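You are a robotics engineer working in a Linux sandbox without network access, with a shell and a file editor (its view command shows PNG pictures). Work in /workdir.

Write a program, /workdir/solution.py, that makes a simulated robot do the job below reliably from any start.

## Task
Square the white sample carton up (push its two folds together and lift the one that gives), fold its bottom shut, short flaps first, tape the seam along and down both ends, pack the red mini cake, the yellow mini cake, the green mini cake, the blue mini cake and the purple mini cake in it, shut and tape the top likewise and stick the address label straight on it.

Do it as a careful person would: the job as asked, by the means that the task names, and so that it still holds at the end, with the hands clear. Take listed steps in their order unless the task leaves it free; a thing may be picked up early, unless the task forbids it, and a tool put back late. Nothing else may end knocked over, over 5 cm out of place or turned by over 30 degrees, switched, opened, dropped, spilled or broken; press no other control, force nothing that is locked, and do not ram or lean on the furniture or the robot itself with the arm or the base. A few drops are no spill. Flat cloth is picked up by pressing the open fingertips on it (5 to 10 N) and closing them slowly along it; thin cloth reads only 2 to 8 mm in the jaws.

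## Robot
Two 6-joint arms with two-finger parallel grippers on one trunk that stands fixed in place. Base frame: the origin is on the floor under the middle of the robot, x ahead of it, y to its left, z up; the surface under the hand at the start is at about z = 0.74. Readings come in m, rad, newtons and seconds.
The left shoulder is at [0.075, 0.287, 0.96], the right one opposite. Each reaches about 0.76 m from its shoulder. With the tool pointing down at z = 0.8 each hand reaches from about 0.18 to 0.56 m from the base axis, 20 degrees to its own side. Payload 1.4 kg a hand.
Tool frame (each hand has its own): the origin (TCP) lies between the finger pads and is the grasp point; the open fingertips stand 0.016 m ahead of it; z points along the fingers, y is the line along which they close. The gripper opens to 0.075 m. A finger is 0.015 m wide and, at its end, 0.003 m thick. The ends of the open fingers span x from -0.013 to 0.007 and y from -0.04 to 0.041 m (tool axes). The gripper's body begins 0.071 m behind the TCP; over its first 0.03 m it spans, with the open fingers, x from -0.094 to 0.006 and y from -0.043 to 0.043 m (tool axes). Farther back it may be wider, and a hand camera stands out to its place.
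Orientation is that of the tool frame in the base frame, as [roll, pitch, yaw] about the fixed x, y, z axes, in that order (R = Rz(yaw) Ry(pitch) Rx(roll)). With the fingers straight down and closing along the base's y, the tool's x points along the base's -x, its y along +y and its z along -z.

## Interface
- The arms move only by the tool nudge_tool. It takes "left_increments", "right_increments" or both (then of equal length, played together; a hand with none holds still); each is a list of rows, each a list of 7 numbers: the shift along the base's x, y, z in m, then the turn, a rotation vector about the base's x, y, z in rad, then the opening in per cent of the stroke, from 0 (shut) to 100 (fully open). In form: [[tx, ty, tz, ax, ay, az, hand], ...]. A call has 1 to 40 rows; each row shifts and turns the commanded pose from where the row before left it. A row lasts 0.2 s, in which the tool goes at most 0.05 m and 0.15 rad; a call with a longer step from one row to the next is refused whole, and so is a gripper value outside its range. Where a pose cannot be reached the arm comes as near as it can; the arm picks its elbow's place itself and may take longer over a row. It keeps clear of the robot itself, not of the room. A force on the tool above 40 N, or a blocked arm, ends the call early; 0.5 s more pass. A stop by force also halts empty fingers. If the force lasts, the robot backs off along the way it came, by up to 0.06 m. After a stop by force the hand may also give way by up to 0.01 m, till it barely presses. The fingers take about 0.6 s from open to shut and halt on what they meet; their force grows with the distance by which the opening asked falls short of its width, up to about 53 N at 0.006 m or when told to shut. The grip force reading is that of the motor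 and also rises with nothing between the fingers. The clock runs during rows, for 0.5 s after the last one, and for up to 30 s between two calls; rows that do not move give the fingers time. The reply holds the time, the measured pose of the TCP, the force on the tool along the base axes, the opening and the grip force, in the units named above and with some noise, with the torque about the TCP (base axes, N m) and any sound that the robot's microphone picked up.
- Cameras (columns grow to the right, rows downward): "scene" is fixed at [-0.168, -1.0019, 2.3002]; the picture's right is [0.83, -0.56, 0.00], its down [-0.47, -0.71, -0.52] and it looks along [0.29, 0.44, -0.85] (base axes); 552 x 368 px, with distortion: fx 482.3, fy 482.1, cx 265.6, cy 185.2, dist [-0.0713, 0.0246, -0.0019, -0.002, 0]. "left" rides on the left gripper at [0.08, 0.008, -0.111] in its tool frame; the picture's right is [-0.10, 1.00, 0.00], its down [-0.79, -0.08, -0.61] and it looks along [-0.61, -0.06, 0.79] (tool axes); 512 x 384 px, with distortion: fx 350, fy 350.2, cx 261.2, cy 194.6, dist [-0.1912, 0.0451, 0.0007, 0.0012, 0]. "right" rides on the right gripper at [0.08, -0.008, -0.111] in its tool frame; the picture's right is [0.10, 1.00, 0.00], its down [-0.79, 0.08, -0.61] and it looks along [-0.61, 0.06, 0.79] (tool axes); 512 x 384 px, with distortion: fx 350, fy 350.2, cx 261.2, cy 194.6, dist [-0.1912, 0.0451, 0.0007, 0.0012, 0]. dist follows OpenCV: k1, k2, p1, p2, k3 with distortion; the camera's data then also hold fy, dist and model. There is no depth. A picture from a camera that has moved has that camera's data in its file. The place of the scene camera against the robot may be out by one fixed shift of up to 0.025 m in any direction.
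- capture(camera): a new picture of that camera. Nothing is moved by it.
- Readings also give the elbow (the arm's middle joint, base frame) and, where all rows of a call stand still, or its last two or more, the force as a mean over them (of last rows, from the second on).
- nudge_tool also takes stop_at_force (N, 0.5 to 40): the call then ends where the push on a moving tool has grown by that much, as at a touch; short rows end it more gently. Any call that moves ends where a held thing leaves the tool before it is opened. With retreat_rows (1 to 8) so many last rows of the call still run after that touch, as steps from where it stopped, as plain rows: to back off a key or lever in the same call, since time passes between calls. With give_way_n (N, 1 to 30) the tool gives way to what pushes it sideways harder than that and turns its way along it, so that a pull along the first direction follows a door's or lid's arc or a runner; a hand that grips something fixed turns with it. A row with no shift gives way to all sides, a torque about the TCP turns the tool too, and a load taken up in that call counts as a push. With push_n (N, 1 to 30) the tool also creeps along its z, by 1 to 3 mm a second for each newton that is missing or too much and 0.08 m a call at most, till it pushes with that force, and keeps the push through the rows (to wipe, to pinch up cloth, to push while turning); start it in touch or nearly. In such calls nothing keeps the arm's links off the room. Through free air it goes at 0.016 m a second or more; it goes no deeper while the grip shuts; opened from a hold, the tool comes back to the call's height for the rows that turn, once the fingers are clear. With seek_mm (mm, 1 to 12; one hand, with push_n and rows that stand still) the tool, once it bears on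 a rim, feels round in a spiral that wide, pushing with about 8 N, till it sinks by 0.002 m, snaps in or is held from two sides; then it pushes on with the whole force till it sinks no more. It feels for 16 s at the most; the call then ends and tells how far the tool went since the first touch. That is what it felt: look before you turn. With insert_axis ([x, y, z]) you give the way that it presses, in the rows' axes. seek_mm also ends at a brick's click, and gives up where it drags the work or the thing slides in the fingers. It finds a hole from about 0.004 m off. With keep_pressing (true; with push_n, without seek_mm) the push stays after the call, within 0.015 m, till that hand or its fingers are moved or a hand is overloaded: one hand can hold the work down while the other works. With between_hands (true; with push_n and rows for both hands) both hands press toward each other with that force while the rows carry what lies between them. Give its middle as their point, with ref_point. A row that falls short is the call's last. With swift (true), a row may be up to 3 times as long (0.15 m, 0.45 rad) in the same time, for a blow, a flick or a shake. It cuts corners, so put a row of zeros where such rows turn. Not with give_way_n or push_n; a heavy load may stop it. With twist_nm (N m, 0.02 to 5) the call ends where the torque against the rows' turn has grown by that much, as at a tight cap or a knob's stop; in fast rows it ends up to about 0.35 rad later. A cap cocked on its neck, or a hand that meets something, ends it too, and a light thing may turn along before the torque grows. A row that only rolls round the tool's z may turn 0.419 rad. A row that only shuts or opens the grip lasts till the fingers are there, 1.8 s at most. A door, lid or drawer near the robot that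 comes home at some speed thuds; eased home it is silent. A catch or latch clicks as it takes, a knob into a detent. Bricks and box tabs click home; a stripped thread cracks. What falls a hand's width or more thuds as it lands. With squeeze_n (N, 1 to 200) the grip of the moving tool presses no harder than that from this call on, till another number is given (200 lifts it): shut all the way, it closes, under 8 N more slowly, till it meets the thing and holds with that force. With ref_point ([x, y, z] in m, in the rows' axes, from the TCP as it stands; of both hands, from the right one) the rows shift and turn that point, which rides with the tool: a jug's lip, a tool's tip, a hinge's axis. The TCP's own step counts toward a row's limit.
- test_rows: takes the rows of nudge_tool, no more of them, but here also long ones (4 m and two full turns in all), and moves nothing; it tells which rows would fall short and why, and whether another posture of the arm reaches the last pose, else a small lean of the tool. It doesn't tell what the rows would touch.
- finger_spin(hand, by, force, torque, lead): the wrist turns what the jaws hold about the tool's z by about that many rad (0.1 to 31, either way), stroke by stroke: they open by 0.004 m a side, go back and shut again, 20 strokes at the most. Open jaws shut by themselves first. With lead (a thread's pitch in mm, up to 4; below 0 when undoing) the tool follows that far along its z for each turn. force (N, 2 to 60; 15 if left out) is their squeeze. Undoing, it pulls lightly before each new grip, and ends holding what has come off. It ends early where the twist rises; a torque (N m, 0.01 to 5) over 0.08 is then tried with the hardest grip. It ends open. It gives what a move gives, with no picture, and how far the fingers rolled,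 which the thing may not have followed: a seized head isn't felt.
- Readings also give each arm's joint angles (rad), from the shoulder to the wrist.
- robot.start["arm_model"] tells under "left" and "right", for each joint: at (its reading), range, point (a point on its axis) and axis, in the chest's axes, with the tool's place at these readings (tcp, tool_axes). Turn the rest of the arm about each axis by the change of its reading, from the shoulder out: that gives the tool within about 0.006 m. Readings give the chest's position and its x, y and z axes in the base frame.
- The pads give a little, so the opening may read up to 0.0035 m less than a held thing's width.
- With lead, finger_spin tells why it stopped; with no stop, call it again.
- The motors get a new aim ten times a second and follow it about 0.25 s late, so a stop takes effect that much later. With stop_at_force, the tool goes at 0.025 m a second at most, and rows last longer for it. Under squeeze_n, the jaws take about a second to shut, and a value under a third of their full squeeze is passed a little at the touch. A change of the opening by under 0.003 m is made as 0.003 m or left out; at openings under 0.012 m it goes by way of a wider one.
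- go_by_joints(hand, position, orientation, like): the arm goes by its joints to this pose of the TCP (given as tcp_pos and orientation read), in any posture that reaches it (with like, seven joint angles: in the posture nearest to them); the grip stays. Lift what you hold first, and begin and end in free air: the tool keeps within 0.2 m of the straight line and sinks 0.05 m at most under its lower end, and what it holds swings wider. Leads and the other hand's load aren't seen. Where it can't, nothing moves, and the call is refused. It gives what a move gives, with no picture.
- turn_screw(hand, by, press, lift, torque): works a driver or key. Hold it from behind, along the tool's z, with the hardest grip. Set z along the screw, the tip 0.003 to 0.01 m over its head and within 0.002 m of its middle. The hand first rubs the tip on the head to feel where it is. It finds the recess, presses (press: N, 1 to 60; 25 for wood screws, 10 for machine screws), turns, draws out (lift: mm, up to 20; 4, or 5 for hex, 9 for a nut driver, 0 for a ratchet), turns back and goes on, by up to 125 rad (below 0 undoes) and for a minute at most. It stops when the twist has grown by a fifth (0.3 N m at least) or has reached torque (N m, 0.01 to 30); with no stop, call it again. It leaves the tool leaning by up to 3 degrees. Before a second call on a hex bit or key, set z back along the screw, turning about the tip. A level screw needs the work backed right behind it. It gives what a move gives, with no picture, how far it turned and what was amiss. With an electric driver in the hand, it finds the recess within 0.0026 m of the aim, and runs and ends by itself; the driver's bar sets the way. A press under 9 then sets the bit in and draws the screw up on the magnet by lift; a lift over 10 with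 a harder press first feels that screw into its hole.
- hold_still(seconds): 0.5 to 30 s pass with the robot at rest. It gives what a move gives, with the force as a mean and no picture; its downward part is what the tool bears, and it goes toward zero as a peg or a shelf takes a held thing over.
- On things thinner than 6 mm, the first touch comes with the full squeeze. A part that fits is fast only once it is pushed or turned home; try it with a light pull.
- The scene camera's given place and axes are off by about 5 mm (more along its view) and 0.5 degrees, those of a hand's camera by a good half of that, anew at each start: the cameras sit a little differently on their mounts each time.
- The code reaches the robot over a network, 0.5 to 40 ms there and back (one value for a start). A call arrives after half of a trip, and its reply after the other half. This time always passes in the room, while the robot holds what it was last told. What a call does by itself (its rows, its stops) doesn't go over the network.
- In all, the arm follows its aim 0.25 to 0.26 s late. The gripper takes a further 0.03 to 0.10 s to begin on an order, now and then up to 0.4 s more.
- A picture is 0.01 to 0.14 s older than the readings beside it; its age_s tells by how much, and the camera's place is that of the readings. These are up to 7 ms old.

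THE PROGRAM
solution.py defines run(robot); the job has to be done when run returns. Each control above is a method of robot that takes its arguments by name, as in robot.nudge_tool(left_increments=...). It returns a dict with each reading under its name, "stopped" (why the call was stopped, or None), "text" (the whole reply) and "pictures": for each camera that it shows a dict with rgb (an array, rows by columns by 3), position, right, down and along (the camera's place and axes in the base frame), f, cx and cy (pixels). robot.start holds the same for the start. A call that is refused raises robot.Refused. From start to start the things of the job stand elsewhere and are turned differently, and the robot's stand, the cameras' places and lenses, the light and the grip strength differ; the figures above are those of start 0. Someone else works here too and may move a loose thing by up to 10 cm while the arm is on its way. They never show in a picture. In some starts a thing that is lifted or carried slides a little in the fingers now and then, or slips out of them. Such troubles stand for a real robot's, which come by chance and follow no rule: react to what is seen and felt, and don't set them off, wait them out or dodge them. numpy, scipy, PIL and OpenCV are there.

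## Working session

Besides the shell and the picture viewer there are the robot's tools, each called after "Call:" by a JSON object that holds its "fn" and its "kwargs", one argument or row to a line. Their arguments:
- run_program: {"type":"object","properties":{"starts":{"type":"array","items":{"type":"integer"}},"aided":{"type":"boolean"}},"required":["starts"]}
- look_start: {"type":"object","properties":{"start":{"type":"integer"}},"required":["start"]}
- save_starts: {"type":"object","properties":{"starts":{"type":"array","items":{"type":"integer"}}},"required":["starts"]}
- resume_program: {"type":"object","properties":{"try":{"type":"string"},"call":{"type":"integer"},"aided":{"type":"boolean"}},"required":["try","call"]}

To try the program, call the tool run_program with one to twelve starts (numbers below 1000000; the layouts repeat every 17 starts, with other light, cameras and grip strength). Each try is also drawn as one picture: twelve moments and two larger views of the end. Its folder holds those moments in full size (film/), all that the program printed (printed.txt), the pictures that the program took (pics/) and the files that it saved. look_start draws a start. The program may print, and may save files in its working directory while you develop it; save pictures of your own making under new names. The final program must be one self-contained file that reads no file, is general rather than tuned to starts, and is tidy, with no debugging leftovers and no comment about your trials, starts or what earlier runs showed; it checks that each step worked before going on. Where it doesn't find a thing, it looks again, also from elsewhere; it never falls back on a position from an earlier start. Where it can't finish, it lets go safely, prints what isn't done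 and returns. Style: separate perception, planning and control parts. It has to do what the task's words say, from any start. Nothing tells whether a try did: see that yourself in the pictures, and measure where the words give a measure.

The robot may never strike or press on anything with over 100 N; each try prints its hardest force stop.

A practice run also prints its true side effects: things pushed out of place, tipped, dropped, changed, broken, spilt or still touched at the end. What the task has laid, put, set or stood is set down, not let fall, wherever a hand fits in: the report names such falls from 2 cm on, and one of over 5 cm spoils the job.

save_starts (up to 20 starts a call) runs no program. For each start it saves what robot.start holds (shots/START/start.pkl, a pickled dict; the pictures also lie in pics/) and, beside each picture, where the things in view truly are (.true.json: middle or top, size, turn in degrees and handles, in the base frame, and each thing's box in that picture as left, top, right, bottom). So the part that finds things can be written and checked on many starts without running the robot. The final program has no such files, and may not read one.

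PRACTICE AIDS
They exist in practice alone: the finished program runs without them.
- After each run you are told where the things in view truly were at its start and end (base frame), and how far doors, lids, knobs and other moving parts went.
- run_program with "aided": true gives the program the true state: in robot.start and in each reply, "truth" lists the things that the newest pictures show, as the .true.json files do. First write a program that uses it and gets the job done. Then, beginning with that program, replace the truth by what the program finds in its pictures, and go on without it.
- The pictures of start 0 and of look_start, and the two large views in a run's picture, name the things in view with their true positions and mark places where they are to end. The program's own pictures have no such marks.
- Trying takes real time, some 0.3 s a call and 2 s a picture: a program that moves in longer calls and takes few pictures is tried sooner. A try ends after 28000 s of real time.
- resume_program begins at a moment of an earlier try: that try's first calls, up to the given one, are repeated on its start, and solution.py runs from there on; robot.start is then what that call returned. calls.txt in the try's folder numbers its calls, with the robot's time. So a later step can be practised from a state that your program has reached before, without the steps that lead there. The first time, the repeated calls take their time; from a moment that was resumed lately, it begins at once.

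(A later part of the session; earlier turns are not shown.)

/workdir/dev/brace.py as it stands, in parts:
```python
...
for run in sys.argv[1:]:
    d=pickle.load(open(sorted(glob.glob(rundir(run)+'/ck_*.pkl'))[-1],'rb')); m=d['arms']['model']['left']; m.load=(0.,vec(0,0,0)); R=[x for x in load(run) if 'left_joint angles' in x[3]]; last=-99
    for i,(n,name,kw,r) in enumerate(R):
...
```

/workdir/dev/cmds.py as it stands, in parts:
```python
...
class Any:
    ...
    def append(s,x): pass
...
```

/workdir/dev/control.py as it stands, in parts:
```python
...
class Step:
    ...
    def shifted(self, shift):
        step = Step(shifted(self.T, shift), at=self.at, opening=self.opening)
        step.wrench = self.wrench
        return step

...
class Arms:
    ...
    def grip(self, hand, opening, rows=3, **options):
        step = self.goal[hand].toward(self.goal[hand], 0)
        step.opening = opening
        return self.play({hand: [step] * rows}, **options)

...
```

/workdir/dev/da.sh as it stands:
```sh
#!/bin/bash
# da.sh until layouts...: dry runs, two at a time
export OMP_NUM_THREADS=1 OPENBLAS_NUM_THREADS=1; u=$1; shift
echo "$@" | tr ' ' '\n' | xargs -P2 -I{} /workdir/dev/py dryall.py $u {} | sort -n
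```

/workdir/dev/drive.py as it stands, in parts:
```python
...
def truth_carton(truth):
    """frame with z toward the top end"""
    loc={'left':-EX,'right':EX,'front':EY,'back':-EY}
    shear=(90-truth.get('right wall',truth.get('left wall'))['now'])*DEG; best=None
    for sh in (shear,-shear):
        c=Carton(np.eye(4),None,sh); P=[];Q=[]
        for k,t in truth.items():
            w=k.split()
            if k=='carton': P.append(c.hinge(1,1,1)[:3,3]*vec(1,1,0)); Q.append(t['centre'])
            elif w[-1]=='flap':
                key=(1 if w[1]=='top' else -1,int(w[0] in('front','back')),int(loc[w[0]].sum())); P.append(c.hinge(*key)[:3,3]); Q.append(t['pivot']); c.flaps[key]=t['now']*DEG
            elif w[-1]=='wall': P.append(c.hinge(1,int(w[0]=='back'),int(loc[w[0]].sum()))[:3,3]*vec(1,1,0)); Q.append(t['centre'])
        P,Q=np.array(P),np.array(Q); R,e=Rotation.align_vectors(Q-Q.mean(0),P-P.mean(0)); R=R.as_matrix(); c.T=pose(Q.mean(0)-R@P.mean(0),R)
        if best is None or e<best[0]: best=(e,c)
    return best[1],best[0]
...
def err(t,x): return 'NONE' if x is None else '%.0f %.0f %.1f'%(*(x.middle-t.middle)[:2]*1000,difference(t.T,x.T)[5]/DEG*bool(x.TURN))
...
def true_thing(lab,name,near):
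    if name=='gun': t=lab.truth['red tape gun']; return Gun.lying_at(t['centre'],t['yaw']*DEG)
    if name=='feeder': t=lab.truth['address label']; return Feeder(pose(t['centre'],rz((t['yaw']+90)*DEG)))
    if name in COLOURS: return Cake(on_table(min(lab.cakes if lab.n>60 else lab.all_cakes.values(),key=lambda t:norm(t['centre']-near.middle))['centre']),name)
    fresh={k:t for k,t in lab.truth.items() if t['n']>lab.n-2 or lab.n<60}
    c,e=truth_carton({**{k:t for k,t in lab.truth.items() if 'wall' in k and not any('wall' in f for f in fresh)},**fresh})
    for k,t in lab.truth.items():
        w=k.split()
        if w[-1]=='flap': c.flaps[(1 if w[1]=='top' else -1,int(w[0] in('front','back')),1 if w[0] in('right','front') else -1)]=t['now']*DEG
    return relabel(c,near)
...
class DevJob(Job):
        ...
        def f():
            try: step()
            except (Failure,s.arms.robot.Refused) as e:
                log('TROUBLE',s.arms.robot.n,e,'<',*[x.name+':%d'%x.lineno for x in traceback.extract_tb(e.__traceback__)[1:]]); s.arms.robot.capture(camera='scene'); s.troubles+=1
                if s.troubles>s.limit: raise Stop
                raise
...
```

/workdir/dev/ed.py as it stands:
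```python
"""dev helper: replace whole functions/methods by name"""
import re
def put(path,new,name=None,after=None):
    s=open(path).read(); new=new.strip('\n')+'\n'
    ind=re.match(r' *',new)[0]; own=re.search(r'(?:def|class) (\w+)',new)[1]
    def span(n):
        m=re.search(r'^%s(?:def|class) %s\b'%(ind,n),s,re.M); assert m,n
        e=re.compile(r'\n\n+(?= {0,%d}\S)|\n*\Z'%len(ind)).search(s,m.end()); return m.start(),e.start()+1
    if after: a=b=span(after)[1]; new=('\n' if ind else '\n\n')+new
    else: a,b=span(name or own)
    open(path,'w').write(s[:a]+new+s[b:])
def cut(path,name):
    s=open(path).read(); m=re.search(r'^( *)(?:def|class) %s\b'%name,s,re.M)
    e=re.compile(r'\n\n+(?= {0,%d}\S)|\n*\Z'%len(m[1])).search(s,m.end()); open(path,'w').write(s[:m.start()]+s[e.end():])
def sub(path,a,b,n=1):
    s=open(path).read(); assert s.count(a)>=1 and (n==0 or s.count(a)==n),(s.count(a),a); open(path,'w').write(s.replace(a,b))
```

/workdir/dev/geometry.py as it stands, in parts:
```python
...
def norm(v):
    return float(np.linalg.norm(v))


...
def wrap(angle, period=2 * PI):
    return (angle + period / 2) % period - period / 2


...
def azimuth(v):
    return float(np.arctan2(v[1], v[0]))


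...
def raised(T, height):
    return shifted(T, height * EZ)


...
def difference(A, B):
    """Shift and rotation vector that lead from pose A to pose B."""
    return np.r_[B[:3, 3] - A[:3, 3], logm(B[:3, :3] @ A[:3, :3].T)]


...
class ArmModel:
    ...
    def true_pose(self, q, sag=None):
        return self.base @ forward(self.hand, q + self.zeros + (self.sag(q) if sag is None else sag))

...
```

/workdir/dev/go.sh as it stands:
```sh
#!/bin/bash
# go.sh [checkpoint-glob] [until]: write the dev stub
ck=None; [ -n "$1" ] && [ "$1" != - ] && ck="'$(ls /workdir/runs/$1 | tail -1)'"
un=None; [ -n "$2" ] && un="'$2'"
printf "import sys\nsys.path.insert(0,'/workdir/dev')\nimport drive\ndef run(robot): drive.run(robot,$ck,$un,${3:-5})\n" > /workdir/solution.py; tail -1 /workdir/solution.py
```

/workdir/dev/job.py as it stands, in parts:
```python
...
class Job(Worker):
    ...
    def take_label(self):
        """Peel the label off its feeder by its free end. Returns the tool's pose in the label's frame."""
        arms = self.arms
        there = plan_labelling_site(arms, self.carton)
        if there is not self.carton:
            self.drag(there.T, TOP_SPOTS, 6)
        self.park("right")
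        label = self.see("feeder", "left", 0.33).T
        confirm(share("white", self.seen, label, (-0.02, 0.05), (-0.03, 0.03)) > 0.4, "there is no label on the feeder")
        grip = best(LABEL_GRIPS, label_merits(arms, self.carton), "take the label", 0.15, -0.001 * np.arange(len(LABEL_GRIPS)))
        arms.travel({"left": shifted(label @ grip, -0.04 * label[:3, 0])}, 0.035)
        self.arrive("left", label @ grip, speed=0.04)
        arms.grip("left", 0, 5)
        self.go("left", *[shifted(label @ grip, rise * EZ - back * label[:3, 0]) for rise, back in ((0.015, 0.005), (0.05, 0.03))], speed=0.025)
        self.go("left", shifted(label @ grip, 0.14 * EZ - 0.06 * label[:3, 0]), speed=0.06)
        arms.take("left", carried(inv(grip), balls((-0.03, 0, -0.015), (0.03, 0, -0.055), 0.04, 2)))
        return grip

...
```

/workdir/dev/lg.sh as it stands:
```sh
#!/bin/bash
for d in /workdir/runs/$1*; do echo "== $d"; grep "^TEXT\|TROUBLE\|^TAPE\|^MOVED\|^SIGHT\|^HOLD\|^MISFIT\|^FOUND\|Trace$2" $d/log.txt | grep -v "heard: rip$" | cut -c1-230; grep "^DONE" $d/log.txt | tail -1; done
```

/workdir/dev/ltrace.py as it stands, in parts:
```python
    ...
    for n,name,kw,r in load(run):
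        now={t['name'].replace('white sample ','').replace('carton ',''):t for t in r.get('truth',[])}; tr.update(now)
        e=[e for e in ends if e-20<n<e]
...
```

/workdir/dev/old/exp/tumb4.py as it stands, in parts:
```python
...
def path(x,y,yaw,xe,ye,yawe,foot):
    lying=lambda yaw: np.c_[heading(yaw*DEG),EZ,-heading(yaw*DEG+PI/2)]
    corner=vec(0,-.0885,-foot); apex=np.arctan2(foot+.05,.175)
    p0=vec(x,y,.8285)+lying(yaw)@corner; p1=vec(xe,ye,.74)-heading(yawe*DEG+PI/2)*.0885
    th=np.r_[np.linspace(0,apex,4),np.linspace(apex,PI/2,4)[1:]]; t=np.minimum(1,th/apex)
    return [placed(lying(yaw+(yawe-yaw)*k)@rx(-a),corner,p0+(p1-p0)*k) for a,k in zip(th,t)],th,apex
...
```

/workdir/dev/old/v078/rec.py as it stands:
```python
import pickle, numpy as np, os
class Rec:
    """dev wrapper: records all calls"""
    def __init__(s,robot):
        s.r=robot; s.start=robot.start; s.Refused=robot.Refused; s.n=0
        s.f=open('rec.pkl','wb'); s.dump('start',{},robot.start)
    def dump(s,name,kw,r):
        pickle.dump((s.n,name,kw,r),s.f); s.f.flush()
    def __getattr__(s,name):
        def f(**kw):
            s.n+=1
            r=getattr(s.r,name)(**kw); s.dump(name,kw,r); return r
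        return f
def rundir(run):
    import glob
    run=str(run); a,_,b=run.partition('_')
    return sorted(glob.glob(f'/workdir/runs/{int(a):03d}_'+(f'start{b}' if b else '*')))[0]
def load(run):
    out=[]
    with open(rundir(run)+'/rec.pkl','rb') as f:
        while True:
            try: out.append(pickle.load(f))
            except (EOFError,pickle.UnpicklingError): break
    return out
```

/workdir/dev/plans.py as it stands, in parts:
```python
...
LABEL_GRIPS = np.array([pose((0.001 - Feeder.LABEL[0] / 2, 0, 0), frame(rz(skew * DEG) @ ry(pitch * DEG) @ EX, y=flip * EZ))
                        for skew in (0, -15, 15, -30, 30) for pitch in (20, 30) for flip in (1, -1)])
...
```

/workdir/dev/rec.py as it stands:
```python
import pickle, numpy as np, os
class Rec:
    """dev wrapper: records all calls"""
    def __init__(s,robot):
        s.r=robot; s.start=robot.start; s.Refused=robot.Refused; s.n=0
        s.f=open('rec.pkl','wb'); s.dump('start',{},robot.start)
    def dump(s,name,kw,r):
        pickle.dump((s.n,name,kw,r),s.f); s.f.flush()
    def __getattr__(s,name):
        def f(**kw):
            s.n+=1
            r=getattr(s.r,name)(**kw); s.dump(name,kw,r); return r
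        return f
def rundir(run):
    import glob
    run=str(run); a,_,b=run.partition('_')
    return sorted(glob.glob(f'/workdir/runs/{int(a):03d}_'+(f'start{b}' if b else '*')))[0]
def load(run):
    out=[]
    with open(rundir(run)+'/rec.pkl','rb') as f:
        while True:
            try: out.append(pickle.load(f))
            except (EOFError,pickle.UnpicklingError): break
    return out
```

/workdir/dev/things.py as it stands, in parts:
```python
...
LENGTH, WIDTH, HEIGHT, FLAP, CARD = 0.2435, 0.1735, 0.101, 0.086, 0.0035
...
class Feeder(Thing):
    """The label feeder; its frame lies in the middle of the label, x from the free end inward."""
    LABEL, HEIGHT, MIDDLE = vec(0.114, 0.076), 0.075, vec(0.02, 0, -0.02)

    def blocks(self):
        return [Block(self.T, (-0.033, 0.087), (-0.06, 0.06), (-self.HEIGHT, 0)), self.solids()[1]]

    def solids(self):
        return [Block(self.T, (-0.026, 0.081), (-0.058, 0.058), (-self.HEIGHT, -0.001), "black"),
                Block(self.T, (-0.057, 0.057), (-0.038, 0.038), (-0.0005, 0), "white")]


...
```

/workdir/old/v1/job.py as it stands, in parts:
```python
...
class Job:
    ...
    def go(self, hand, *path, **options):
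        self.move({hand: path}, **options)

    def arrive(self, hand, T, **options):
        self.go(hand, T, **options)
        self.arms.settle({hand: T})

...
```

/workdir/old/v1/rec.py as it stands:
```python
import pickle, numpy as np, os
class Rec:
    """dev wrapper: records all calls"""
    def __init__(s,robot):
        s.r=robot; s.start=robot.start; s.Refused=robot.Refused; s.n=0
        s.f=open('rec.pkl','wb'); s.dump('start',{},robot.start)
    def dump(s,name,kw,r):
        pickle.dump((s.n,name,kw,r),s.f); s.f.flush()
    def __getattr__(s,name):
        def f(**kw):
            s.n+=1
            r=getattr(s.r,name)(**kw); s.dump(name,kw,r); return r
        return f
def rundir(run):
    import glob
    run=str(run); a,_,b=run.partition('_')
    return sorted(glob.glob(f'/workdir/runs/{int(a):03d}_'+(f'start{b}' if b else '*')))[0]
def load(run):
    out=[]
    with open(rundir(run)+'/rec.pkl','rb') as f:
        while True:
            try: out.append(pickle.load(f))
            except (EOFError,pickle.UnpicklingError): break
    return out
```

```bash
cd /workdir/dev; export OMP_NUM_THREADS=1 OPENBLAS_NUM_THREADS=1; cat ltrace.py; cat > lend.py <<'E'
"""lend.py RUN_S...: label's final pose in the carton's frame, and its yaw error along the way"""
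from drive import *
from rec import load, rundir
for run in sys.argv[1:]:
    tr={}; hist=[]; L0=None
    for n,name,kw,r in load(run):
        now={t['name'].replace('white sample ','').replace('carton ',''):t for t in r.get('truth',[])}; tr.update(now)
        l=now.get('address label')
        if l and 'carton' in tr:
            L0=L0 or l
            if norm(np.subtract(l['centre'],L0['centre']))>.15: hist.append((n,l['yaw'],l['tilt'],l['centre'][2]))
    if not hist: continue
    c=tr['carton']; l=tr['address label']; mid=(np.array(tr['left wall']['centre'])+tr['right wall']['centre'])/2
    print(run,(rz(c['yaw']*DEG).T@(l['centre']-mid)*1000).round(),'ang %.1f'%wrap(l['yaw']+90-c['yaw'],180),[(round(wrap(y+90-c['yaw'],180))) for n,y,t,z in hist[:26:2]])
E
./py lend.py $(ls -d ../runs/0{69,72,73,74,78,82}* | sed 's#.*/0##; s/_start/_/')
```

```text
"""ltrace.py RUN_S... : lay-downs: per call tip angle of carton / slide of its foot / fingertip y on the top; attitude"""
from drive import *
from rec import load, rundir
from dbg import att
for run in sys.argv[1:]:
    d=pickle.load(open(sorted(glob.glob(rundir(run)+'/ck_*.pkl'))[-1],'rb')); m=d['arms']['model']['right']; tr={}
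    ends=[int(l.split()[1]) for l in open(rundir(run)+'/log.txt') if l.startswith('SEE') and 'lay_down' in l]; out={e:[] for e in ends}; f0={}
    for n,name,kw,r in load(run):
        now={t['name'].replace('white sample ','').replace('carton ',''):t for t in r.get('truth',[])}; tr.update(now)
        e=[e for e in ends if e-20<n<e]
        if not e or name!='nudge_tool' or 'left_increments' in kw: continue
        c=truth_carton({**{k:t for k,t in tr.items() if k=='left wall' and not any(f in now for f in('left wall','right wall'))},**now})[0]
        c=relabel(c,Carton(pose(R=rz(-1.4)@rx(-.7)))); T=m.true_pose(np.delete(r['right_joint angles'],2)); p=tf(inv(c.T),tf(T,TIP))
        if abs(p[2]-TOP)>.02: continue
        foot=c.at(0,(WIDTH+CARD)/2,-HEIGHT/2-FLAP); f0.setdefault(e[0],foot); R=c.T[:3,:3].T@T[:3,:3]
        out[e[0]].append('%d/%d/%d(%.2f %.2f %.2f)'%(np.arccos(min(1,c.T[2,2]))/DEG,1000*(foot-f0[e[0]])[0],1000*p[1],*R[2]))
    for e in ends: print(run,e,*out[e][-6:])
72_136 [-22.  -3.  53.] ang 0.0 [1, 1, 1, 0, 0, 0, 0, 0, 0, 0, 0, 0, 0]
73_143 [-21.  -2.  53.] ang 0.0 [0, 0, 0, 0, 0, 0, 0, 0, 0, 0, 0, 0, 0]
73_148 [-20.   1.  52.] ang -4.0 [-2, -2, -2, -3, -3, -3, -4, -4, -4, -4, -4, -4, -4]
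74_141 [-12.   2.  53.] ang -1.0 [-2, -2, -2, -4, -5, -5, -1, -1, -1, -1, -1, -1, -1]
74_151 [-22.  -2.  53.] ang -1.0 [0, 0, 0, -1, -1, -1, -1, -1, -1, -1, -1, -1, -1]
78_147 [-16.   1.  53.] ang 1.0 [2, 2, 2, 1, 1, 1, 1, 1, 1, 1, 1, 1, 1]
78_149 [-17.  -5.  53.] ang -2.0 [-1, -1, -1, -1, -2, -2, -2, -2, -2, -2, -2, -2, -2]
82_150 [-17.  -5.  53.] ang -3.0 [-2, -2, -2, -3, -3, -3, -3, -3, -3, -3, -3, -3, -3]
82_163 [-19.  -2.  53.] ang 0.0 [1, 1, 1, 0, 0, 0, 0, 0, 0, 0, 0, 0, 0]
```

```bash
cd /workdir/dev; export OMP_NUM_THREADS=1 OPENBLAS_NUM_THREADS=1; grep -n "^def label_on" -A22 plans.py; cat > /tmp/t.py <<'E'
from drive import *
from rec import load, rundir
for run in sys.argv[1:]:
    d=pickle.load(open(sorted(glob.glob(rundir(run)+'/ck_*.pkl'))[-1],'rb')); m=d['arms']['model']['left']; tr={}; out=[]; L0=None; G=None
    sees=sorted((int(f.split('see_')[1].split('_')[0]),f) for f in glob.glob(rundir(run)+'/see_*_feeder.pkl')); s=pickle.load(open(sees[-1][1],'rb'))
    for n,name,kw,r in load(run):
        now={t['name'].replace('white sample ','').replace('carton ',''):t for t in r.get('truth',[])}; tr.update(now)
        l=now.get('address label')
        if n>sees[-1][0] and l and name=='nudge_tool' and 'left_increments' in kw and r['left_grip_width']<.016:
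            T=m.true_pose(np.delete(r['left_joint angles'],2))
            if G is None: G=inv(T)@s['things']['feeder'].T
            out.append('%d:%.0f/%.1f'%(1000*(T[2,3]-.845),wrap(l['yaw']+90-tr['carton']['yaw'],180),wrap(azimuth((T@G)[:3,1])/DEG-90-tr['carton']['yaw'],180)))
    print(run,'feeder err',err(s['true'],s['things']['feeder']),*out[2:12])
E
./py /tmp/t.py 73_148 74_141 78_149 82_150 78_147 72_136
```

```text
376:def label_on(carton, back=0.0, height=0.0, pitch=0.0):
377-    """The frame of the label as it is brought onto the middle of the carton's top, held at its left end."""
378-    half = Feeder.LABEL[0] / 2
379-    return carton.T @ pose((-half - 0.015 - back, 0, TOP + height), ry(pitch * DEG)) @ pose((half, 0, 0))
380-
381-
382-def label_merits(arms, carton):
383-    """Merits of the grips for peeling the label off beside this carton and for laying it on."""
384-    label = arms.things["feeder"].T
385-    taking, laying = np.array([[label, shifted(label, -0.04 * label[:3, 0])],
386-                               [label_on(carton, 0, 0.012, 12), label_on(carton, 0.07, 0.07, 20)]])[:, :, None] @ LABEL_GRIPS
387-    with arms.supposing({"carton": carton}):
388-        return np.minimum(arms.merits("left", taking, 0.035, ("feeder",), ends=0), arms.merits("left", laying, 0.035, ("carton",), ends=0)).min(0)
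389-
390-
391-def plan_labelling_site(arms, carton):
392-    """The carton where it stands, or as much farther from the feeder as the left hand needs."""
393-    others = [name for name in arms.things if name not in ("carton", "table")]
394-    sites = [carton] + [carton.moved_to(shifted(carton.T, -shift * EY)) for shift in (0.04, 0.07, 0.1)]
395-    merits = [min(label_merits(arms, site).max(), 10 * clearance(arms, site.points(), others)) for site in sites]
396-    return best(sites, merits, "take the label", 0.05, -0.01 * np.arange(len(sites)))
397-
398-
73_148 feeder err 4 6 0.2 100:38/38.5 109:-2/-2.3 75:-3/-2.6 70:-3/-2.8 64:-3/-2.8 72:-3/-3.0 27:-3/-3.1 26:-4/-3.1 12:-4/-2.9 58:-4/-2.4
74_141 feeder err 3 1 -0.4 102:59/60.2 102:-2/-0.4 77:-3/-0.7 72:-4/-0.7 74:-4/-0.7 25:-5/-1.4 27:-1/-1.5 16:-1/-1.4 58:-1/-1.6 237:-1/15.3
78_149 feeder err -4 2 -0.1 105:76/75.5 110:-1/-0.8 82:-1/-1.0 73:-1/-1.7 73:-1/-1.5 14:-2/-1.6 15:-2/-1.7 10:-2/-1.7 64:-2/-1.5 230:-2/-7.9
82_150 feeder err 0 4 -0.0 96:-86/-86.0 92:-2/-1.5 81:-2/-1.7 71:-3/-2.3 72:-3/-2.2 76:-3/-2.2 17:-3/-2.5 20:-3/-2.4 13:-3/-2.5 61:-3/-3.1
78_147 feeder err 1 0 -0.0 109:32/31.7 103:2/1.0 79:1/0.7 74:1/0.6 74:1/0.4 16:1/0.4 16:1/0.4 14:1/0.2 64:1/1.0 231:1/-7.8
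72_136 feeder err 2 3 0.1 106:30/30.5 98:1/1.4 76:0/0.8 73:0/0.3 16:0/0.6 17:0/0.6 12:0/0.5 61:0/1.0 221:0/-9.4
```

```bash
cd /workdir/runs; for r in 072_start136 073_start143 073_start148 074* 078* 082*; do echo $r $(grep "^SEE" $r/log.txt | grep "stick_label\|lay_label" | sed 's/.* off/off/; s/ z-\?[0-9]* sh.*/;/'); done
```

```text
072_start136 off 1 -1 -0.0 like 0.75 ERR 3 1 0.0; off 1 -1 -0.4 like 0.85 ERR 4 2 -0.2;
073_start143 off -2 0 0.0 like 0.74 ERR -2 1 0.3; off 0 1 0.4 like 0.76 ERR -2 2 0.7; off 3 -3 -0.8 like 0.80 ERR -1 1 0.1;
073_start148 off 1 -0 0.8 like 0.73 ERR 6 2 0.8; off -3 -7 2.3 like 0.77 ERR 5 4 1.7; off 0 0 -1.9 like 0.76 ERR 5 4 -0.2; off 1 0 -0.8 like 0.75 ERR 6 3 0.6; off -1 -15 1.5 like 0.74 ERR 4 1 2.1; off 2 2 -1.5 like 0.75 ERR 6 3 0.6; off 0 0 -0.4 like 0.76 ERR 6 3 0.6; off -5 -16 5.3 like 0.73 ERR 6 5 0.5; off -1 -2 0.4 like 0.73 ERR 5 3 0.9; off 0 0 0.0 like 0.72 ERR 5 3 0.9; off 1 2 -0.4 like 0.73 ERR 8 6 0.9; off -1 -14 -0.8 like 0.75 ERR 6 4 0.2; off -1 0 0.8 like 0.73 ERR 5 4 1.0; off 0 -1 -0.4 like 0.73 ERR 7 2 0.6; off -5 -4 2.7 like 0.74 ERR 6 3 0.6; off 0 1 0.0 like 0.83 ERR 6 4 0.6;
074_start141 off 0 0 -0.4 like 0.74 ERR 4 1 -0.6; off 0 1 -0.8 like 0.78 ERR 4 2 -1.4; off -2 1 1.9 like 0.82 ERR 2 3 0.6;
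074_start151 off -1 0 -0.0 like 0.73 ERR -1 -1 -0.2; off -1 3 -0.0 like 0.75 ERR -2 2 -0.2; off 6 -6 0.0 like 0.84 ERR 1 -1 -0.2;
078_start147 off 0 0 0.4 like 0.73 ERR 1 0 0.5; off -1 1 -0.8 like 0.74 ERR -0 1 -0.3; off 2 -1 0.4 like 0.84 ERR 2 0 0.1;
078_start149 off 0 0 -0.8 like 0.73 ERR -7 2 -1.8; off -2 1 0.0 like 0.71 ERR -9 3 -1.8; off 1 -2 0.8 like 0.83 ERR -8 1 -0.8;
082_start150 off 0 -1 0.0 like 0.75 ERR -0 0 -0.2; off -2 1 0.0 like 0.73 ERR -2 2 -0.1; off 0 -1 0.4 like 0.84 ERR -2 0 0.2;
082_start163 off -2 -1 -0.8 like 0.73 ERR -6 -4 -0.3; off 2 4 0.4 like 0.74 ERR -4 1 0.0; off 1 -5 -0.8 like 0.86 ERR -4 -4 -0.7;
```

```bash
cd /workdir/dev; export OMP_NUM_THREADS=1 OPENBLAS_NUM_THREADS=1; grep -n "LABEL_GRIPS =" -B6 -A3 plans.py; cat > /tmp/t.py <<'E'
from drive import *
from rec import load, rundir
for run in sys.argv[1:]:
    d=pickle.load(open(sorted(glob.glob(rundir(run)+'/ck_*.pkl'))[-1],'rb')); m=d['arms']['model']['left']; k=0
    sees=sorted((int(f.split('see_')[1].split('_')[0]),f) for f in glob.glob(rundir(run)+'/see_*_feeder.pkl')); s=pickle.load(open(sees[-1][1],'rb')); G=None
    for n,name,kw,r in load(run):
        if n>sees[-1][0] and name=='nudge_tool' and 'left_increments' in kw and r['left_grip_width']<.016:
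            q=np.delete(r['left_joint angles'],2); T=m.true_pose(q); k+=1
            if G is None: G=inv(T)@s['things']['feeder'].T; e=[difference(inv(G),g) for g in LABEL_GRIPS]; i=np.argmin([norm(x[3:]) for x in e]); print(run,'grip',i,e[i][:3]*1000,e[i][3:]/DEG)
            if k==1 or 4<k<10: print(n,np.minimum(q-JOINT_LOW,JOINT_HIGH-q).round(2),np.sum(kw['left_increments'],0)[:6].round(3))
E
./py /tmp/t.py 73_148 82_150 74_141
```

```text
366-    beside += [Drum(carton.T @ pose((*spot[1:], FLOOR)), Cake.RADIUS + 0.002, (0, Cake.HEIGHT)) for spot in CAKE_SPOTS[:number]]
367-    merits = np.min([arms.merits("right", poses, 0.066, ("carton", *COLOURS), beside, ends=0) for poses in paths], 0)
368-    merits = (np.minimum(merits, 0.25) + leans[:, 2, 2] - 1).reshape(len(CAKE_TILTS), -1)
369-    return paths.reshape(len(paths), len(merits), -1, 4, 4).swapaxes(0, 1)[np.arange(len(merits)), :, merits.argmax(1)], merits.max(1)
370-
371-
372:LABEL_GRIPS = np.array([pose((0.001 - Feeder.LABEL[0] / 2, 0, 0), frame(rz(skew * DEG) @ ry(pitch * DEG) @ EX, y=flip * EZ))
373-                        for skew in (0, -15, 15, -30, 30) for pitch in (20, 30) for flip in (1, -1)])
374-
375-
73_148 grip 0 [-1.871 -0.748 -9.003] [-0.105  1.496 -0.41 ]
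1066 [2.12 0.98 1.4  1.01 0.76 0.87] [0. 0. 0. 0. 0. 0.]
1074 [1.84 1.31 1.5  1.25 1.19 0.7 ] [-0.    -0.001 -0.025  0.064  0.058 -0.004]
1075 [1.84 1.31 1.5  1.23 1.19 0.7 ] [-0.004  0.005 -0.001 -0.003 -0.005 -0.004]
1076 [1.84 1.31 1.46 1.21 1.19 0.7 ] [-0.001  0.003  0.003 -0.009 -0.005 -0.001]
1077 [1.84 1.33 1.46 1.2  1.19 0.7 ] [-0.    -0.     0.008 -0.012 -0.007 -0.001]
1078 [1.84 1.24 1.48 1.32 1.23 0.74] [-0.001 -0.002 -0.063  0.113  0.098  0.001]
82_150 grip 4 [-1.349  0.68  -9.037] [ 2.42   1.452 -1.453]
696 [2.49 0.77 0.96 1.44 0.57 1.04] [0. 0. 0. 0. 0. 0.]
704 [2.12 1.49 1.16 1.1  1.27 0.41] [-0.001  0.    -0.025  0.07   0.053 -0.001]
705 [2.11 1.47 1.16 1.1  1.27 0.41] [-0.003 -0.003 -0.005  0.008  0.005 -0.005]
706 [2.12 1.47 1.17 1.1  1.27 0.41] [ 0.001 -0.     0.003 -0.004 -0.003  0.003]
707 [2.12 1.47 1.17 1.1  1.27 0.41] [ 0.    -0.     0.002 -0.002 -0.002  0.002]
708 [2.11 1.34 1.24 1.16 1.27 0.41] [-0.001 -0.    -0.063  0.096  0.075 -0.002]
74_141 grip 15 [ -5.485   4.905 -17.662] [1.865 1.439 0.209]
719 [2.57 1.03 1.4  1.18 1.5  0.45] [0. 0. 0. 0. 0. 0.]
727 [2.34 1.24 1.26 1.26 0.88 0.97] [-0.001  0.    -0.024  0.07   0.052 -0.002]
728 [2.34 1.23 1.25 1.25 0.88 0.97] [-0.001 -0.001 -0.003  0.007  0.006 -0.001]
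729 [2.34 1.23 1.24 1.24 0.88 0.97] [ 0.001 -0.     0.002 -0.003 -0.003 -0.   ]
730 [2.33 1.09 1.13 1.17 0.9  0.99] [-0.001 -0.    -0.062  0.094  0.071 -0.002]
733 [2.33 1.09 1.13 1.19 0.89 0.99] [0. 0. 0. 0. 0. 0.]
```

```bash
cd /workdir/dev; export OMP_NUM_THREADS=1 OPENBLAS_NUM_THREADS=1; cat > /tmp/t.py <<'E'
from drive import *
from rec import load, rundir
for run in sys.argv[1:]:
    d=pickle.load(open(sorted(glob.glob(rundir(run)+'/ck_*.pkl'),key=os.path.getmtime)[-1],'rb')); m=d['arms']['model']['left']; k=0
    sees=sorted((int(f.split('see_')[1].split('_')[0]),f) for f in glob.glob(rundir(run)+'/see_*_feeder.pkl')); s=pickle.load(open(sees[-1][1],'rb')); F=s['things']['feeder'].T
    for n,name,kw,r in load(run):
        if sees[-1][0]<n<sees[-1][0]+9 and name=='nudge_tool' and 'left_increments' in kw:
            q=np.delete(r['left_joint angles'],2); G=inv(F)@m.true_pose(q)
            e=[difference(g,G) for g in LABEL_GRIPS]; i=np.argmin([norm(x[3:]) for x in e]); l=[t for t in r.get('truth',[]) if t['name']=='address label']
            print(n,i,(e[i][:3]*1000).round(1),(e[i][3:]/DEG).round(1),'w%.1f'%(1000*r['left_grip_width']),r['left_contact_force'],l and (l[0]['centre'],l[0]['yaw'],l[0]['tilt']))
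E
./py /tmp/t.py 82_150 74_141 82_163
```

```text
692 4 [-33.7  -2.    4.4] [-0.8  0.1 -0.3] w34.1 [1.6, -0.7, 0.8] ([0.689, 0.163, 0.815], -47.0, 0)
693 4 [ 0.  -2.3  4.3] [0.1 0.  0. ] w34.1 [-2.7, 1.2, 2.0] ([0.689, 0.163, 0.815], -47.0, 0)
694 4 [ 1.2 -2.5  4.6] [-0.7 -0.2 -0. ] w34.1 [3.8, -3.6, -0.6] ([0.689, 0.163, 0.815], -47.0, 0)
695 4 [ 0.3  0.6 -0.7] [-0.2 -0.   0. ] w34.1 [-9.4, 5.5, 4.0] ([0.689, 0.163, 0.815], -47.0, 0)
696 4 [ 1.3 -0.7  9. ] [-2.4 -1.5  1.5] w0.3 [-0.7, -0.3, 1.1] ([0.691, 0.163, 0.822], -47.0, 2)
697 4 [-27.    0.3  36.7] [ 1.2  0.7 -0.5] w0.3 [-2.2, 1.1, -1.8] ([0.669, 0.145, 0.836], -49.0, 22)
698 4 [-57.3   0.8 126.8] [ 1.2  0.8 -0.4] w0.3 [4.9, -2.5, -2.1] ([0.642, 0.122, 0.915], -49.0, 34)
699 12 [-367.1  -53.7  122.8] [  1.1   0.9 -81. ] w0.3 [2.6, -2.9, -1.0] ([0.443, -0.197, 0.91], -145.0, 36)
716 15 [-40.2   1.6   3.7] [-0.2 -0.1 -0.4] w36.1 [-1.9, 1.3, 3.0] ([0.673, -0.009, 0.815], -82.0, 0)
717 15 [-1.9 -1.4  4. ] [-0.4 -0.4 -0. ] w36.1 [-5.6, 3.2, 1.4] ([0.673, -0.009, 0.815], -82.0, 0)
718 15 [-1.   0.4 -0.5] [-0.2 -0.   0.1] w36.1 [-5.4, 2.2, 1.7] ([0.673, -0.009, 0.815], -82.0, 0)
719 15 [ 5.5 -4.9 17.7] [-1.9 -1.4 -0.2] w0.4 [-2.2, 0.9, 2.8] ([0.681, -0.013, 0.829], -84.0, 14)
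720 15 [-30.3  -0.1  41.8] [ 0.1  0.4 -0.4] w0.4 [3.4, -2.3, -2.3] ([0.645, -0.009, 0.841], -84.0, 24)
721 15 [-59.9  -0.1 132.8] [ 0.1  0.4 -0.6] w0.4 [3.0, -1.7, -1.6] ([0.607, -0.009, 0.915], -84.0, 41)
722 15 [-225.6 -117.7  132.2] [ -0.1  -0.5 -61.2] w0.0 [-8.2, 6.4, -0.1] ([0.445, -0.197, 0.914], -145.0, 42)
711 0 [-39.3  -4.3   4.9] [-0.5 -0.3 -0.3] w36.7 [0.5, -0.1, 2.6] ([0.558, 0.041, 0.815], -101.0, 0)
712 0 [-0.6 -2.1  5.1] [-0.6 -0.6  0.2] w36.7 [-4.1, 1.5, 0.8] ([0.558, 0.041, 0.815], -101.0, 0)
713 0 [-0.6 -1.6  0.1] [0.  0.2 0.1] w36.7 [-0.4, 0.6, 1.5] ([0.558, 0.041, 0.815], -101.0, 0)
714 0 [ 1.2 -0.1  0.6] [ 0.2 -0.1 -0.1] w36.7 [-0.8, -0.1, 2.3] ([0.558, 0.041, 0.815], -101.0, 0)
715 0 [ 2.3 -0.4  8.4] [ 0.5 -1.7  0.3] w0.3 [-2.3, 0.7, 2.2] ([0.559, 0.04, 0.821], -101.0, 0)
716 0 [-29.   -1.6  46.8] [ 0.3 -0.1 -0.3] w0.3 [4.0, -2.4, -4.7] ([0.525, 0.048, 0.84], -101.0, 28)
717 0 [-58.   -1.5 138.6] [ 0.3 -0.3 -0.2] w0.3 [2.6, -0.8, -1.8] ([0.493, 0.054, 0.927], -101.0, 33)
718 12 [ -54.  -225.2  133.1] [ -0.3  -0.2 -10.5] w0.3 [-1.8, 5.2, 0.6] ([0.439, -0.193, 0.922], -141.0, 36)
```

```bash
cd /workdir/dev; export OMP_NUM_THREADS=1 OPENBLAS_NUM_THREADS=1; cp /tmp/t.py lgrip.py; cat > /tmp/e.py <<'E'
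from ed import *
sub('job.py','''        self.arrive("left", label @ grip, speed=0.04)
        arms.grip("left", 0, 5)
        self.go("left", *[shifted(label @ grip, rise * EZ - back * label[:3, 0]) for rise, back in ((0.015, 0.005), (0.05, 0.03))], speed=0.025)
''','''        self.go("left", label @ grip, speed=0.04)
        self.arrive("left", raised(label @ grip, -Feeder.OVERHANG * grip[2, 2]), speed=0.04)
        arms.grip("left", 0, 5)
        self.go("left", *[shifted(label @ grip, rise * EZ - back * label[:3, 0]) for rise, back in ((0.018, 0.005), (0.05, 0.03))], speed=0.025)
''')
sub('job.py','''"""Peel the label off its feeder by its free end. Returns''','''"""Peel the label off its feeder by its free end, which the slanting fingers bend upward. Returns''')
sub('things.py','LABEL, HEIGHT, MIDDLE = vec(0.114, 0.076), 0.075,','LABEL, OVERHANG, HEIGHT, MIDDLE = vec(0.114, 0.076), 0.025, 0.075,')
E
./py /tmp/e.py; ./da.sh - 3 5; ./go.sh - "" 6
```

```text
3 gun [ 0.46 -0.62] 13 carton [ 0.37 -0.21] -87 947s bottom: slide the carton 0.08; take the tape gun 0.04; wall view 0.02 | yellow: pack the yellow cake 0.09 | top: take the tape gun 0.04
5 gun [ 0.6  -0.64] -17 carton [ 0.55 -0.24] -110 1033s upend: drag the carton 0.07 | bottom: slide the carton 0.08; wall view 0.02 | yellow: pack the yellow cake 0.09 | label: take the label 0.09; take the label 0.09
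def run(robot): drive.run(robot,None,None,6)
```

Call:
{"fn": "run_program", "kwargs": {
  "starts": [201,209,222,238],
  "aided": true
}}

```text
start 201: the program ran to its end; ended at 1378 s after 767 calls; force stops 0; side effects: none; picture: runs/083_start201/film.png
truly, at the start (base frame, m): white sample carton middle [0.502, -0.12, 0.742], turned -71.0 degrees; mini cake middle [0.448, 0.067, 0.76], turned 42.0 degrees; white sample carton inside top [0.46, -0.134, 0.828], turned -71.0 degrees; mini cake middle [0.576, 0.317, 0.76], turned 179.0 degrees; mini cake middle [0.388, 0.172, 0.76], turned -175.0 degrees; mini cake middle [0.41, 0.265, 0.76], turned 33.0 degrees; mini cake middle [0.536, 0.11, 0.76], turned -46.0 degrees; address label middle [0.689, 0.163, 0.815], turned -47.0 degrees; white sample carton left bottom flap middle [0.406, -0.116, 0.749], turned to 0.0 degrees (shut 90.0, open 0.0); white sample carton front bottom flap middle [0.413, -0.15, 0.742], turned to 0.0 degrees (shut 90.0, open 0.0); white sample carton left wall middle [0.491, -0.087, 0.749], turned to 2.0 degrees (shut 90.0, open 0.0); white sample carton left top flap middle [0.576, -0.058, 0.749], turned to 0.0 degrees (shut 90.0, open 0.0); white sample carton back bottom flap middle [0.468, -0.311, 0.752], turned to 0.0 degrees (shut 90.0, open 0.0); white sample carton front top flap middle [0.591, -0.09, 0.742], turned to 0.0 degrees (shut 90.0, open 0.0); white sample carton back wall middle [0.557, -0.281, 0.752], turned to 178.0 degrees (shut 90.0, open 0.0); label feeder middle [0.708, 0.181, 0.777], turned -47.0 degrees
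truly, at the end (base frame, m): white sample carton middle [0.52, -0.167, 0.792], turned -53.0 degrees; address label middle [0.437, -0.209, 0.845], turned -145.0 degrees; white sample carton back top flap middle [0.415, -0.245, 0.843], turned to 90.2 degrees (shut 90.0, open 0.0); white sample carton back wall middle [0.38, -0.271, 0.792], turned to 90.0 degrees (shut 90.0, open 0.0); white sample carton right top flap middle [0.497, -0.282, 0.839], turned to 90.0 degrees (shut 90.0, open 0.0); white sample carton left top flap middle [0.403, -0.156, 0.839], turned to 90.0 degrees (shut 90.0, open 0.0); white sample carton right wall middle [0.523, -0.316, 0.792], turned to 90.0 degrees (shut 90.0, open 0.0); white sample carton front top flap middle [0.485, -0.193, 0.843], turned to 90.2 degrees (shut 90.0, open 0.0)
truly, parts that move: white sample carton left bottom flap turns from 90 (shut) to 0 (open) degrees: 0 at the start, -0.7 to 104.8 on the way, 89.7 at the end; white sample carton front bottom flap turns from 90 (shut) to 0 (open) degrees: 0 at the start, -54.1 to 90.3 on the way, 90 at the end; white sample carton left wall turns from 90 (shut) to 0 (open) degrees: 2 at the start, 2 to 135 on the way, 90 at the end; white sample carton left top flap turns from 90 (shut) to 0 (open) degrees: 0 at the start, -1.4 to 104.4 on the way, 90 at the end; white sample carton back bottom flap turns from 90 (shut) to 0 (open) degrees: 0 at the start, -51.9 to 90.3 on the way, 90 at the end; white sample carton front top flap turns from 90 (shut) to 0 (open) degrees: 0 at the start, -42.8 to 90.3 on the way, 90.2 at the end; white sample carton back wall turns from 90 (shut) to 0 (open) degrees: 178 at the start, 45 to 178 on the way, 90 at the end; white sample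 carton back top flap turns from 90 (shut) to 0 (open) degrees: 0 at the start, -53.3 to 90.3 on the way, 90.2 at the end
reached end

start 209: the program ran to its end; ended at 1381 s after 764 calls; force stops 0; side effects: none; picture: runs/083_start209/film.png
truly, at the start (base frame, m): mini cake middle [0.39, 0.066, 0.76], turned 1.0 degrees; white sample carton inside top [0.507, -0.232, 0.828], turned -110.0 degrees; mini cake middle [0.657, 0.17, 0.76], turned 126.0 degrees; mini cake middle [0.385, -0.093, 0.76], turned -87.0 degrees; mini cake middle [0.557, 0.041, 0.76], turned -45.0 degrees; mini cake middle [0.519, -0.05, 0.76], turned 107.0 degrees; address label middle [0.673, -0.009, 0.815], turned -82.0 degrees; white sample carton front bottom flap middle [0.46, -0.215, 0.742], turned to 0.0 degrees (shut 90.0, open 0.0); white sample carton left bottom flap middle [0.476, -0.183, 0.749], turned to 0.0 degrees (shut 90.0, open 0.0); white sample carton back bottom flap middle [0.403, -0.375, 0.752], turned to 0.0 degrees (shut 90.0, open 0.0); white sample carton left wall middle [0.561, -0.214, 0.749], turned to 2.0 degrees (shut 90.0, open 0.0); white sample carton back wall middle [0.492, -0.407, 0.752], turned to 178.0 degrees (shut 90.0, open 0.0); white sample carton left top flap middle [0.645, -0.244, 0.749], turned to 0.0 degrees (shut 90.0, open 0.0); white sample carton front top flap middle [0.637, -0.278, 0.742], turned to 0.0 degrees (shut 90.0, open 0.0); white sample carton back top flap middle [0.58, -0.438, 0.752], turned to 0.0 degrees (shut 90.0, open 0.0)
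truly, at the end (base frame, m): white sample carton middle [0.518, -0.174, 0.792], turned -54.0 degrees; address label middle [0.443, -0.214, 0.845], turned -145.0 degrees; white sample carton back top flap middle [0.412, -0.251, 0.843], turned to 90.2 degrees (shut 90.0, open 0.0); white sample carton back wall middle [0.378, -0.276, 0.792], turned to 90.1 degrees (shut 90.0, open 0.0); white sample carton right top flap middle [0.494, -0.289, 0.839], turned to 90.0 degrees (shut 90.0, open 0.0); white sample carton left top flap middle [0.401, -0.162, 0.839], turned to 90.0 degrees (shut 90.0, open 0.0); white sample carton right wall middle [0.52, -0.324, 0.792], turned to 89.9 degrees (shut 90.0, open 0.0); white sample carton front top flap middle [0.483, -0.199, 0.843], turned to 90.2 degrees (shut 90.0, open 0.0)
truly, parts that move: white sample carton front bottom flap turns from 90 (shut) to 0 (open) degrees: 0 at the start, -52.9 to 90.3 on the way, 90 at the end; white sample carton left bottom flap turns from 90 (shut) to 0 (open) degrees: 0 at the start, 0 to 102 on the way, 89.7 at the end; white sample carton back bottom flap turns from 90 (shut) to 0 (open) degrees: 0 at the start, -52 to 90.3 on the way, 90 at the end; white sample carton left wall turns from 90 (shut) to 0 (open) degrees: 2 at the start, 2 to 135 on the way, 89.9 at the end; white sample carton back wall turns from 90 (shut) to 0 (open) degrees: 178 at the start, 45 to 178 on the way, 90.1 at the end; white sample carton left top flap turns from 90 (shut) to 0 (open) degrees: 0 at the start, 0 to 101 on the way, 90 at the end; white sample carton front top flap turns from 90 (shut) to 0 (open) degrees: 0 at the start, -43.3 to 90.3 on the way, 90.2 at the end; white sample carton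 back top flap turns from 90 (shut) to 0 (open) degrees: 0 at the start, -52.8 to 90.3 on the way, 90.2 at the end
reached end

start 222: the program ran to its end; ended at 1422 s after 764 calls; force stops 0; side effects: none; picture: runs/083_start222/film.png
truly, at the start (base frame, m): white sample carton middle [0.523, -0.15, 0.742], turned -87.0 degrees; mini cake middle [0.572, 0.284, 0.76], turned 4.0 degrees; white sample carton inside top [0.479, -0.153, 0.828], turned -87.0 degrees; mini cake middle [0.436, 0.159, 0.76], turned -23.0 degrees; mini cake middle [0.446, 0.062, 0.76], turned -95.0 degrees; mini cake middle [0.595, 0.198, 0.76], turned -27.0 degrees; mini cake middle [0.588, 0.035, 0.76], turned -5.0 degrees; address label middle [0.712, 0.004, 0.815], turned -69.0 degrees; white sample carton left bottom flap middle [0.431, -0.12, 0.749], turned to 0.0 degrees (shut 90.0, open 0.0); white sample carton front bottom flap middle [0.429, -0.155, 0.742], turned to 0.0 degrees (shut 90.0, open 0.0); white sample carton left wall middle [0.521, -0.115, 0.749], turned to 2.0 degrees (shut 90.0, open 0.0); white sample carton back bottom flap middle [0.439, -0.325, 0.752], turned to 0.0 degrees (shut 90.0, open 0.0); white sample carton left top flap middle [0.611, -0.11, 0.749], turned to 0.0 degrees (shut 90.0, open 0.0); white sample carton right bottom flap middle [0.445, -0.36, 0.745], turned to -0.0 degrees (shut 90.0, open 0.0); white sample carton front top flap middle [0.617, -0.145, 0.742], turned to 0.0 degrees (shut 90.0, open 0.0); white sample carton back wall middle [0.533, -0.32, 0.752], turned to 178.0 degrees (shut 90.0, open 0.0)
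truly, at the end (base frame, m): white sample carton middle [0.52, -0.168, 0.792], turned -53.0 degrees; address label middle [0.438, -0.209, 0.845], turned -147.0 degrees; white sample carton back top flap middle [0.416, -0.247, 0.843], turned to 90.2 degrees (shut 90.0, open 0.0); white sample carton back wall middle [0.382, -0.273, 0.792], turned to 90.6 degrees (shut 90.0, open 0.0); white sample carton right top flap middle [0.498, -0.284, 0.839], turned to 90.0 degrees (shut 90.0, open 0.0); white sample carton left top flap middle [0.404, -0.157, 0.839], turned to 90.0 degrees (shut 90.0, open 0.0); white sample carton right wall middle [0.523, -0.318, 0.792], turned to 89.4 degrees (shut 90.0, open 0.0); white sample carton front top flap middle [0.485, -0.194, 0.843], turned to 90.2 degrees (shut 90.0, open 0.0)
truly, parts that move: white sample carton left bottom flap turns from 90 (shut) to 0 (open) degrees: 0 at the start, 0 to 103.3 on the way, 89.7 at the end; white sample carton front bottom flap turns from 90 (shut) to 0 (open) degrees: 0 at the start, -53.3 to 90.3 on the way, 90 at the end; white sample carton left wall turns from 90 (shut) to 0 (open) degrees: 2 at the start, 2 to 135 on the way, 89.4 at the end; white sample carton back bottom flap turns from 90 (shut) to 0 (open) degrees: 0 at the start, -52.1 to 90.3 on the way, 90 at the end; white sample carton left top flap turns from 90 (shut) to 0 (open) degrees: 0 at the start, 0 to 103.1 on the way, 90 at the end; white sample carton right bottom flap turns from 90 (shut) to 0 (open) degrees: -0 at the start, -1.3 to 152.1 on the way, 89.7 at the end; white sample carton front top flap turns from 90 (shut) to 0 (open) degrees: 0 at the start, -42.8 to 90.3 on the way, 90.2 at the end; white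 sample carton back wall turns from 90 (shut) to 0 (open) degrees: 178 at the start, 45 to 178 on the way, 90.6 at the end
reached end

start 238: the program ran to its end; ended at 300 s after 199 calls; force stops 0; side effects: none; picture: runs/083_start238/film.png
truly, at the start (base frame, m): white sample carton middle [0.352, -0.234, 0.742], turned -110.0 degrees; mini cake middle [0.302, 0.277, 0.76], turned -38.0 degrees; white sample carton inside top [0.311, -0.218, 0.828], turned -110.0 degrees; mini cake middle [0.262, 0.041, 0.76], turned -45.0 degrees; mini cake middle [0.376, -0.052, 0.76], turned 84.0 degrees; mini cake middle [0.437, 0.163, 0.76], turned -39.0 degrees; mini cake middle [0.333, 0.132, 0.76], turned -127.0 degrees; address label middle [0.555, -0.042, 0.815], turned -113.0 degrees; white sample carton left wall middle [0.365, -0.201, 0.749], turned to 2.0 degrees (shut 90.0, open 0.0); white sample carton left bottom flap middle [0.28, -0.17, 0.749], turned to 0.0 degrees (shut 90.0, open 0.0); white sample carton front bottom flap middle [0.264, -0.201, 0.742], turned to 0.0 degrees (shut 90.0, open 0.0); white sample carton left top flap middle [0.449, -0.232, 0.749], turned to 0.0 degrees (shut 90.0, open 0.0); white sample carton front top flap middle [0.44, -0.267, 0.742], turned to 0.0 degrees (shut 90.0, open 0.0); white sample carton back wall middle [0.293, -0.393, 0.752], turned to 178.0 degrees (shut 90.0, open 0.0); white sample carton back bottom flap middle [0.205, -0.36, 0.752], turned to 0.0 degrees (shut 90.0, open 0.0); white sample carton back top flap middle [0.381, -0.426, 0.752], turned to 0.0 degrees (shut 90.0, open 0.0)
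truly, at the end (base frame, m): white sample carton middle [0.353, -0.216, 0.742], turned -96.0 degrees; mini cake middle [0.302, 0.277, 0.76], turned -38.0 degrees; mini cake middle [0.262, 0.041, 0.76], turned -45.0 degrees; mini cake middle [0.343, 0.049, 0.76], turned 114.0 degrees; mini cake middle [0.437, 0.163, 0.76], turned -39.0 degrees; mini cake middle [0.333, 0.132, 0.76], turned -127.0 degrees; address label middle [0.555, -0.042, 0.815], turned -113.0 degrees; white sample carton back bottom flap middle [0.26, -0.202, 0.915], turned to 0.0 degrees (shut 90.0, open 0.0); white sample carton back wall middle [0.353, -0.212, 0.915], turned to 88.8 degrees (shut 90.0, open 0.0); white sample carton right bottom flap middle [0.25, -0.326, 0.829], turned to -0.2 degrees (shut 90.0, open 0.0); white sample carton left bottom flap middle [0.277, -0.083, 0.829], turned to 0.1 degrees (shut 90.0, open 0.0); white sample carton right wall middle [0.34, -0.335, 0.829], turned to 91.2 degrees (shut 90.0, open 0.0); white sample carton back top flap middle [0.446, -0.223, 0.916], turned to -1.2 degrees (shut 90.0, open 0.0); white sample carton left wall middle [0.366, -0.093, 0.829], turned to 91.2 degrees (shut 90.0, open 0.0); white sample carton right top flap middle [0.429, -0.345, 0.829], turned to -0.0 degrees (shut 90.0, open 0.0); white sample carton left top flap middle [0.455, -0.106, 0.829], turned to 4.2 degrees (shut 90.0, open 0.0)
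truly, parts that move: white sample carton left wall turns from 90 (shut) to 0 (open) degrees: 2 at the start, 2 to 135 on the way, 91.2 at the end; white sample carton left bottom flap turns from 90 (shut) to 0 (open) degrees: 0 at the start, 0 to 0.1 on the way, 0.1 at the end; white sample carton front bottom flap turns from 90 (shut) to 0 (open) degrees: 0 at the start, 0 to 1.2 on the way, 1.2 at the end; white sample carton left top flap turns from 90 (shut) to 0 (open) degrees: 0 at the start, 0 to 15.2 on the way, 4.2 at the end; white sample carton front top flap turns from 90 (shut) to 0 (open) degrees: 0 at the start, 0 to 0 on the way, 0 at the end; white sample carton back wall turns from 90 (shut) to 0 (open) degrees: 178 at the start, 45 to 178 on the way, 88.8 at the end; white sample carton back bottom flap turns from 90 (shut) to 0 (open) degrees: 0 at the start, 0 to 0 on the way, 0 at the end; white sample carton back top flap turns from 90 (shut) to 0 (open) degrees: 0 at the start, -9.9 to 0 on the way, -1.2 at the end
Trouble: there is no room or reach to stand the carton up.
Trouble: there is no room or reach to stand the carton up.
Trouble: there is no room or reach to stand the carton up.
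Trouble: there is no room or reach to stand the carton up.
Trouble: there is no room or reach to stand the carton up.
Trouble: there is no room or reach to stand the carton up.
reached upend
```

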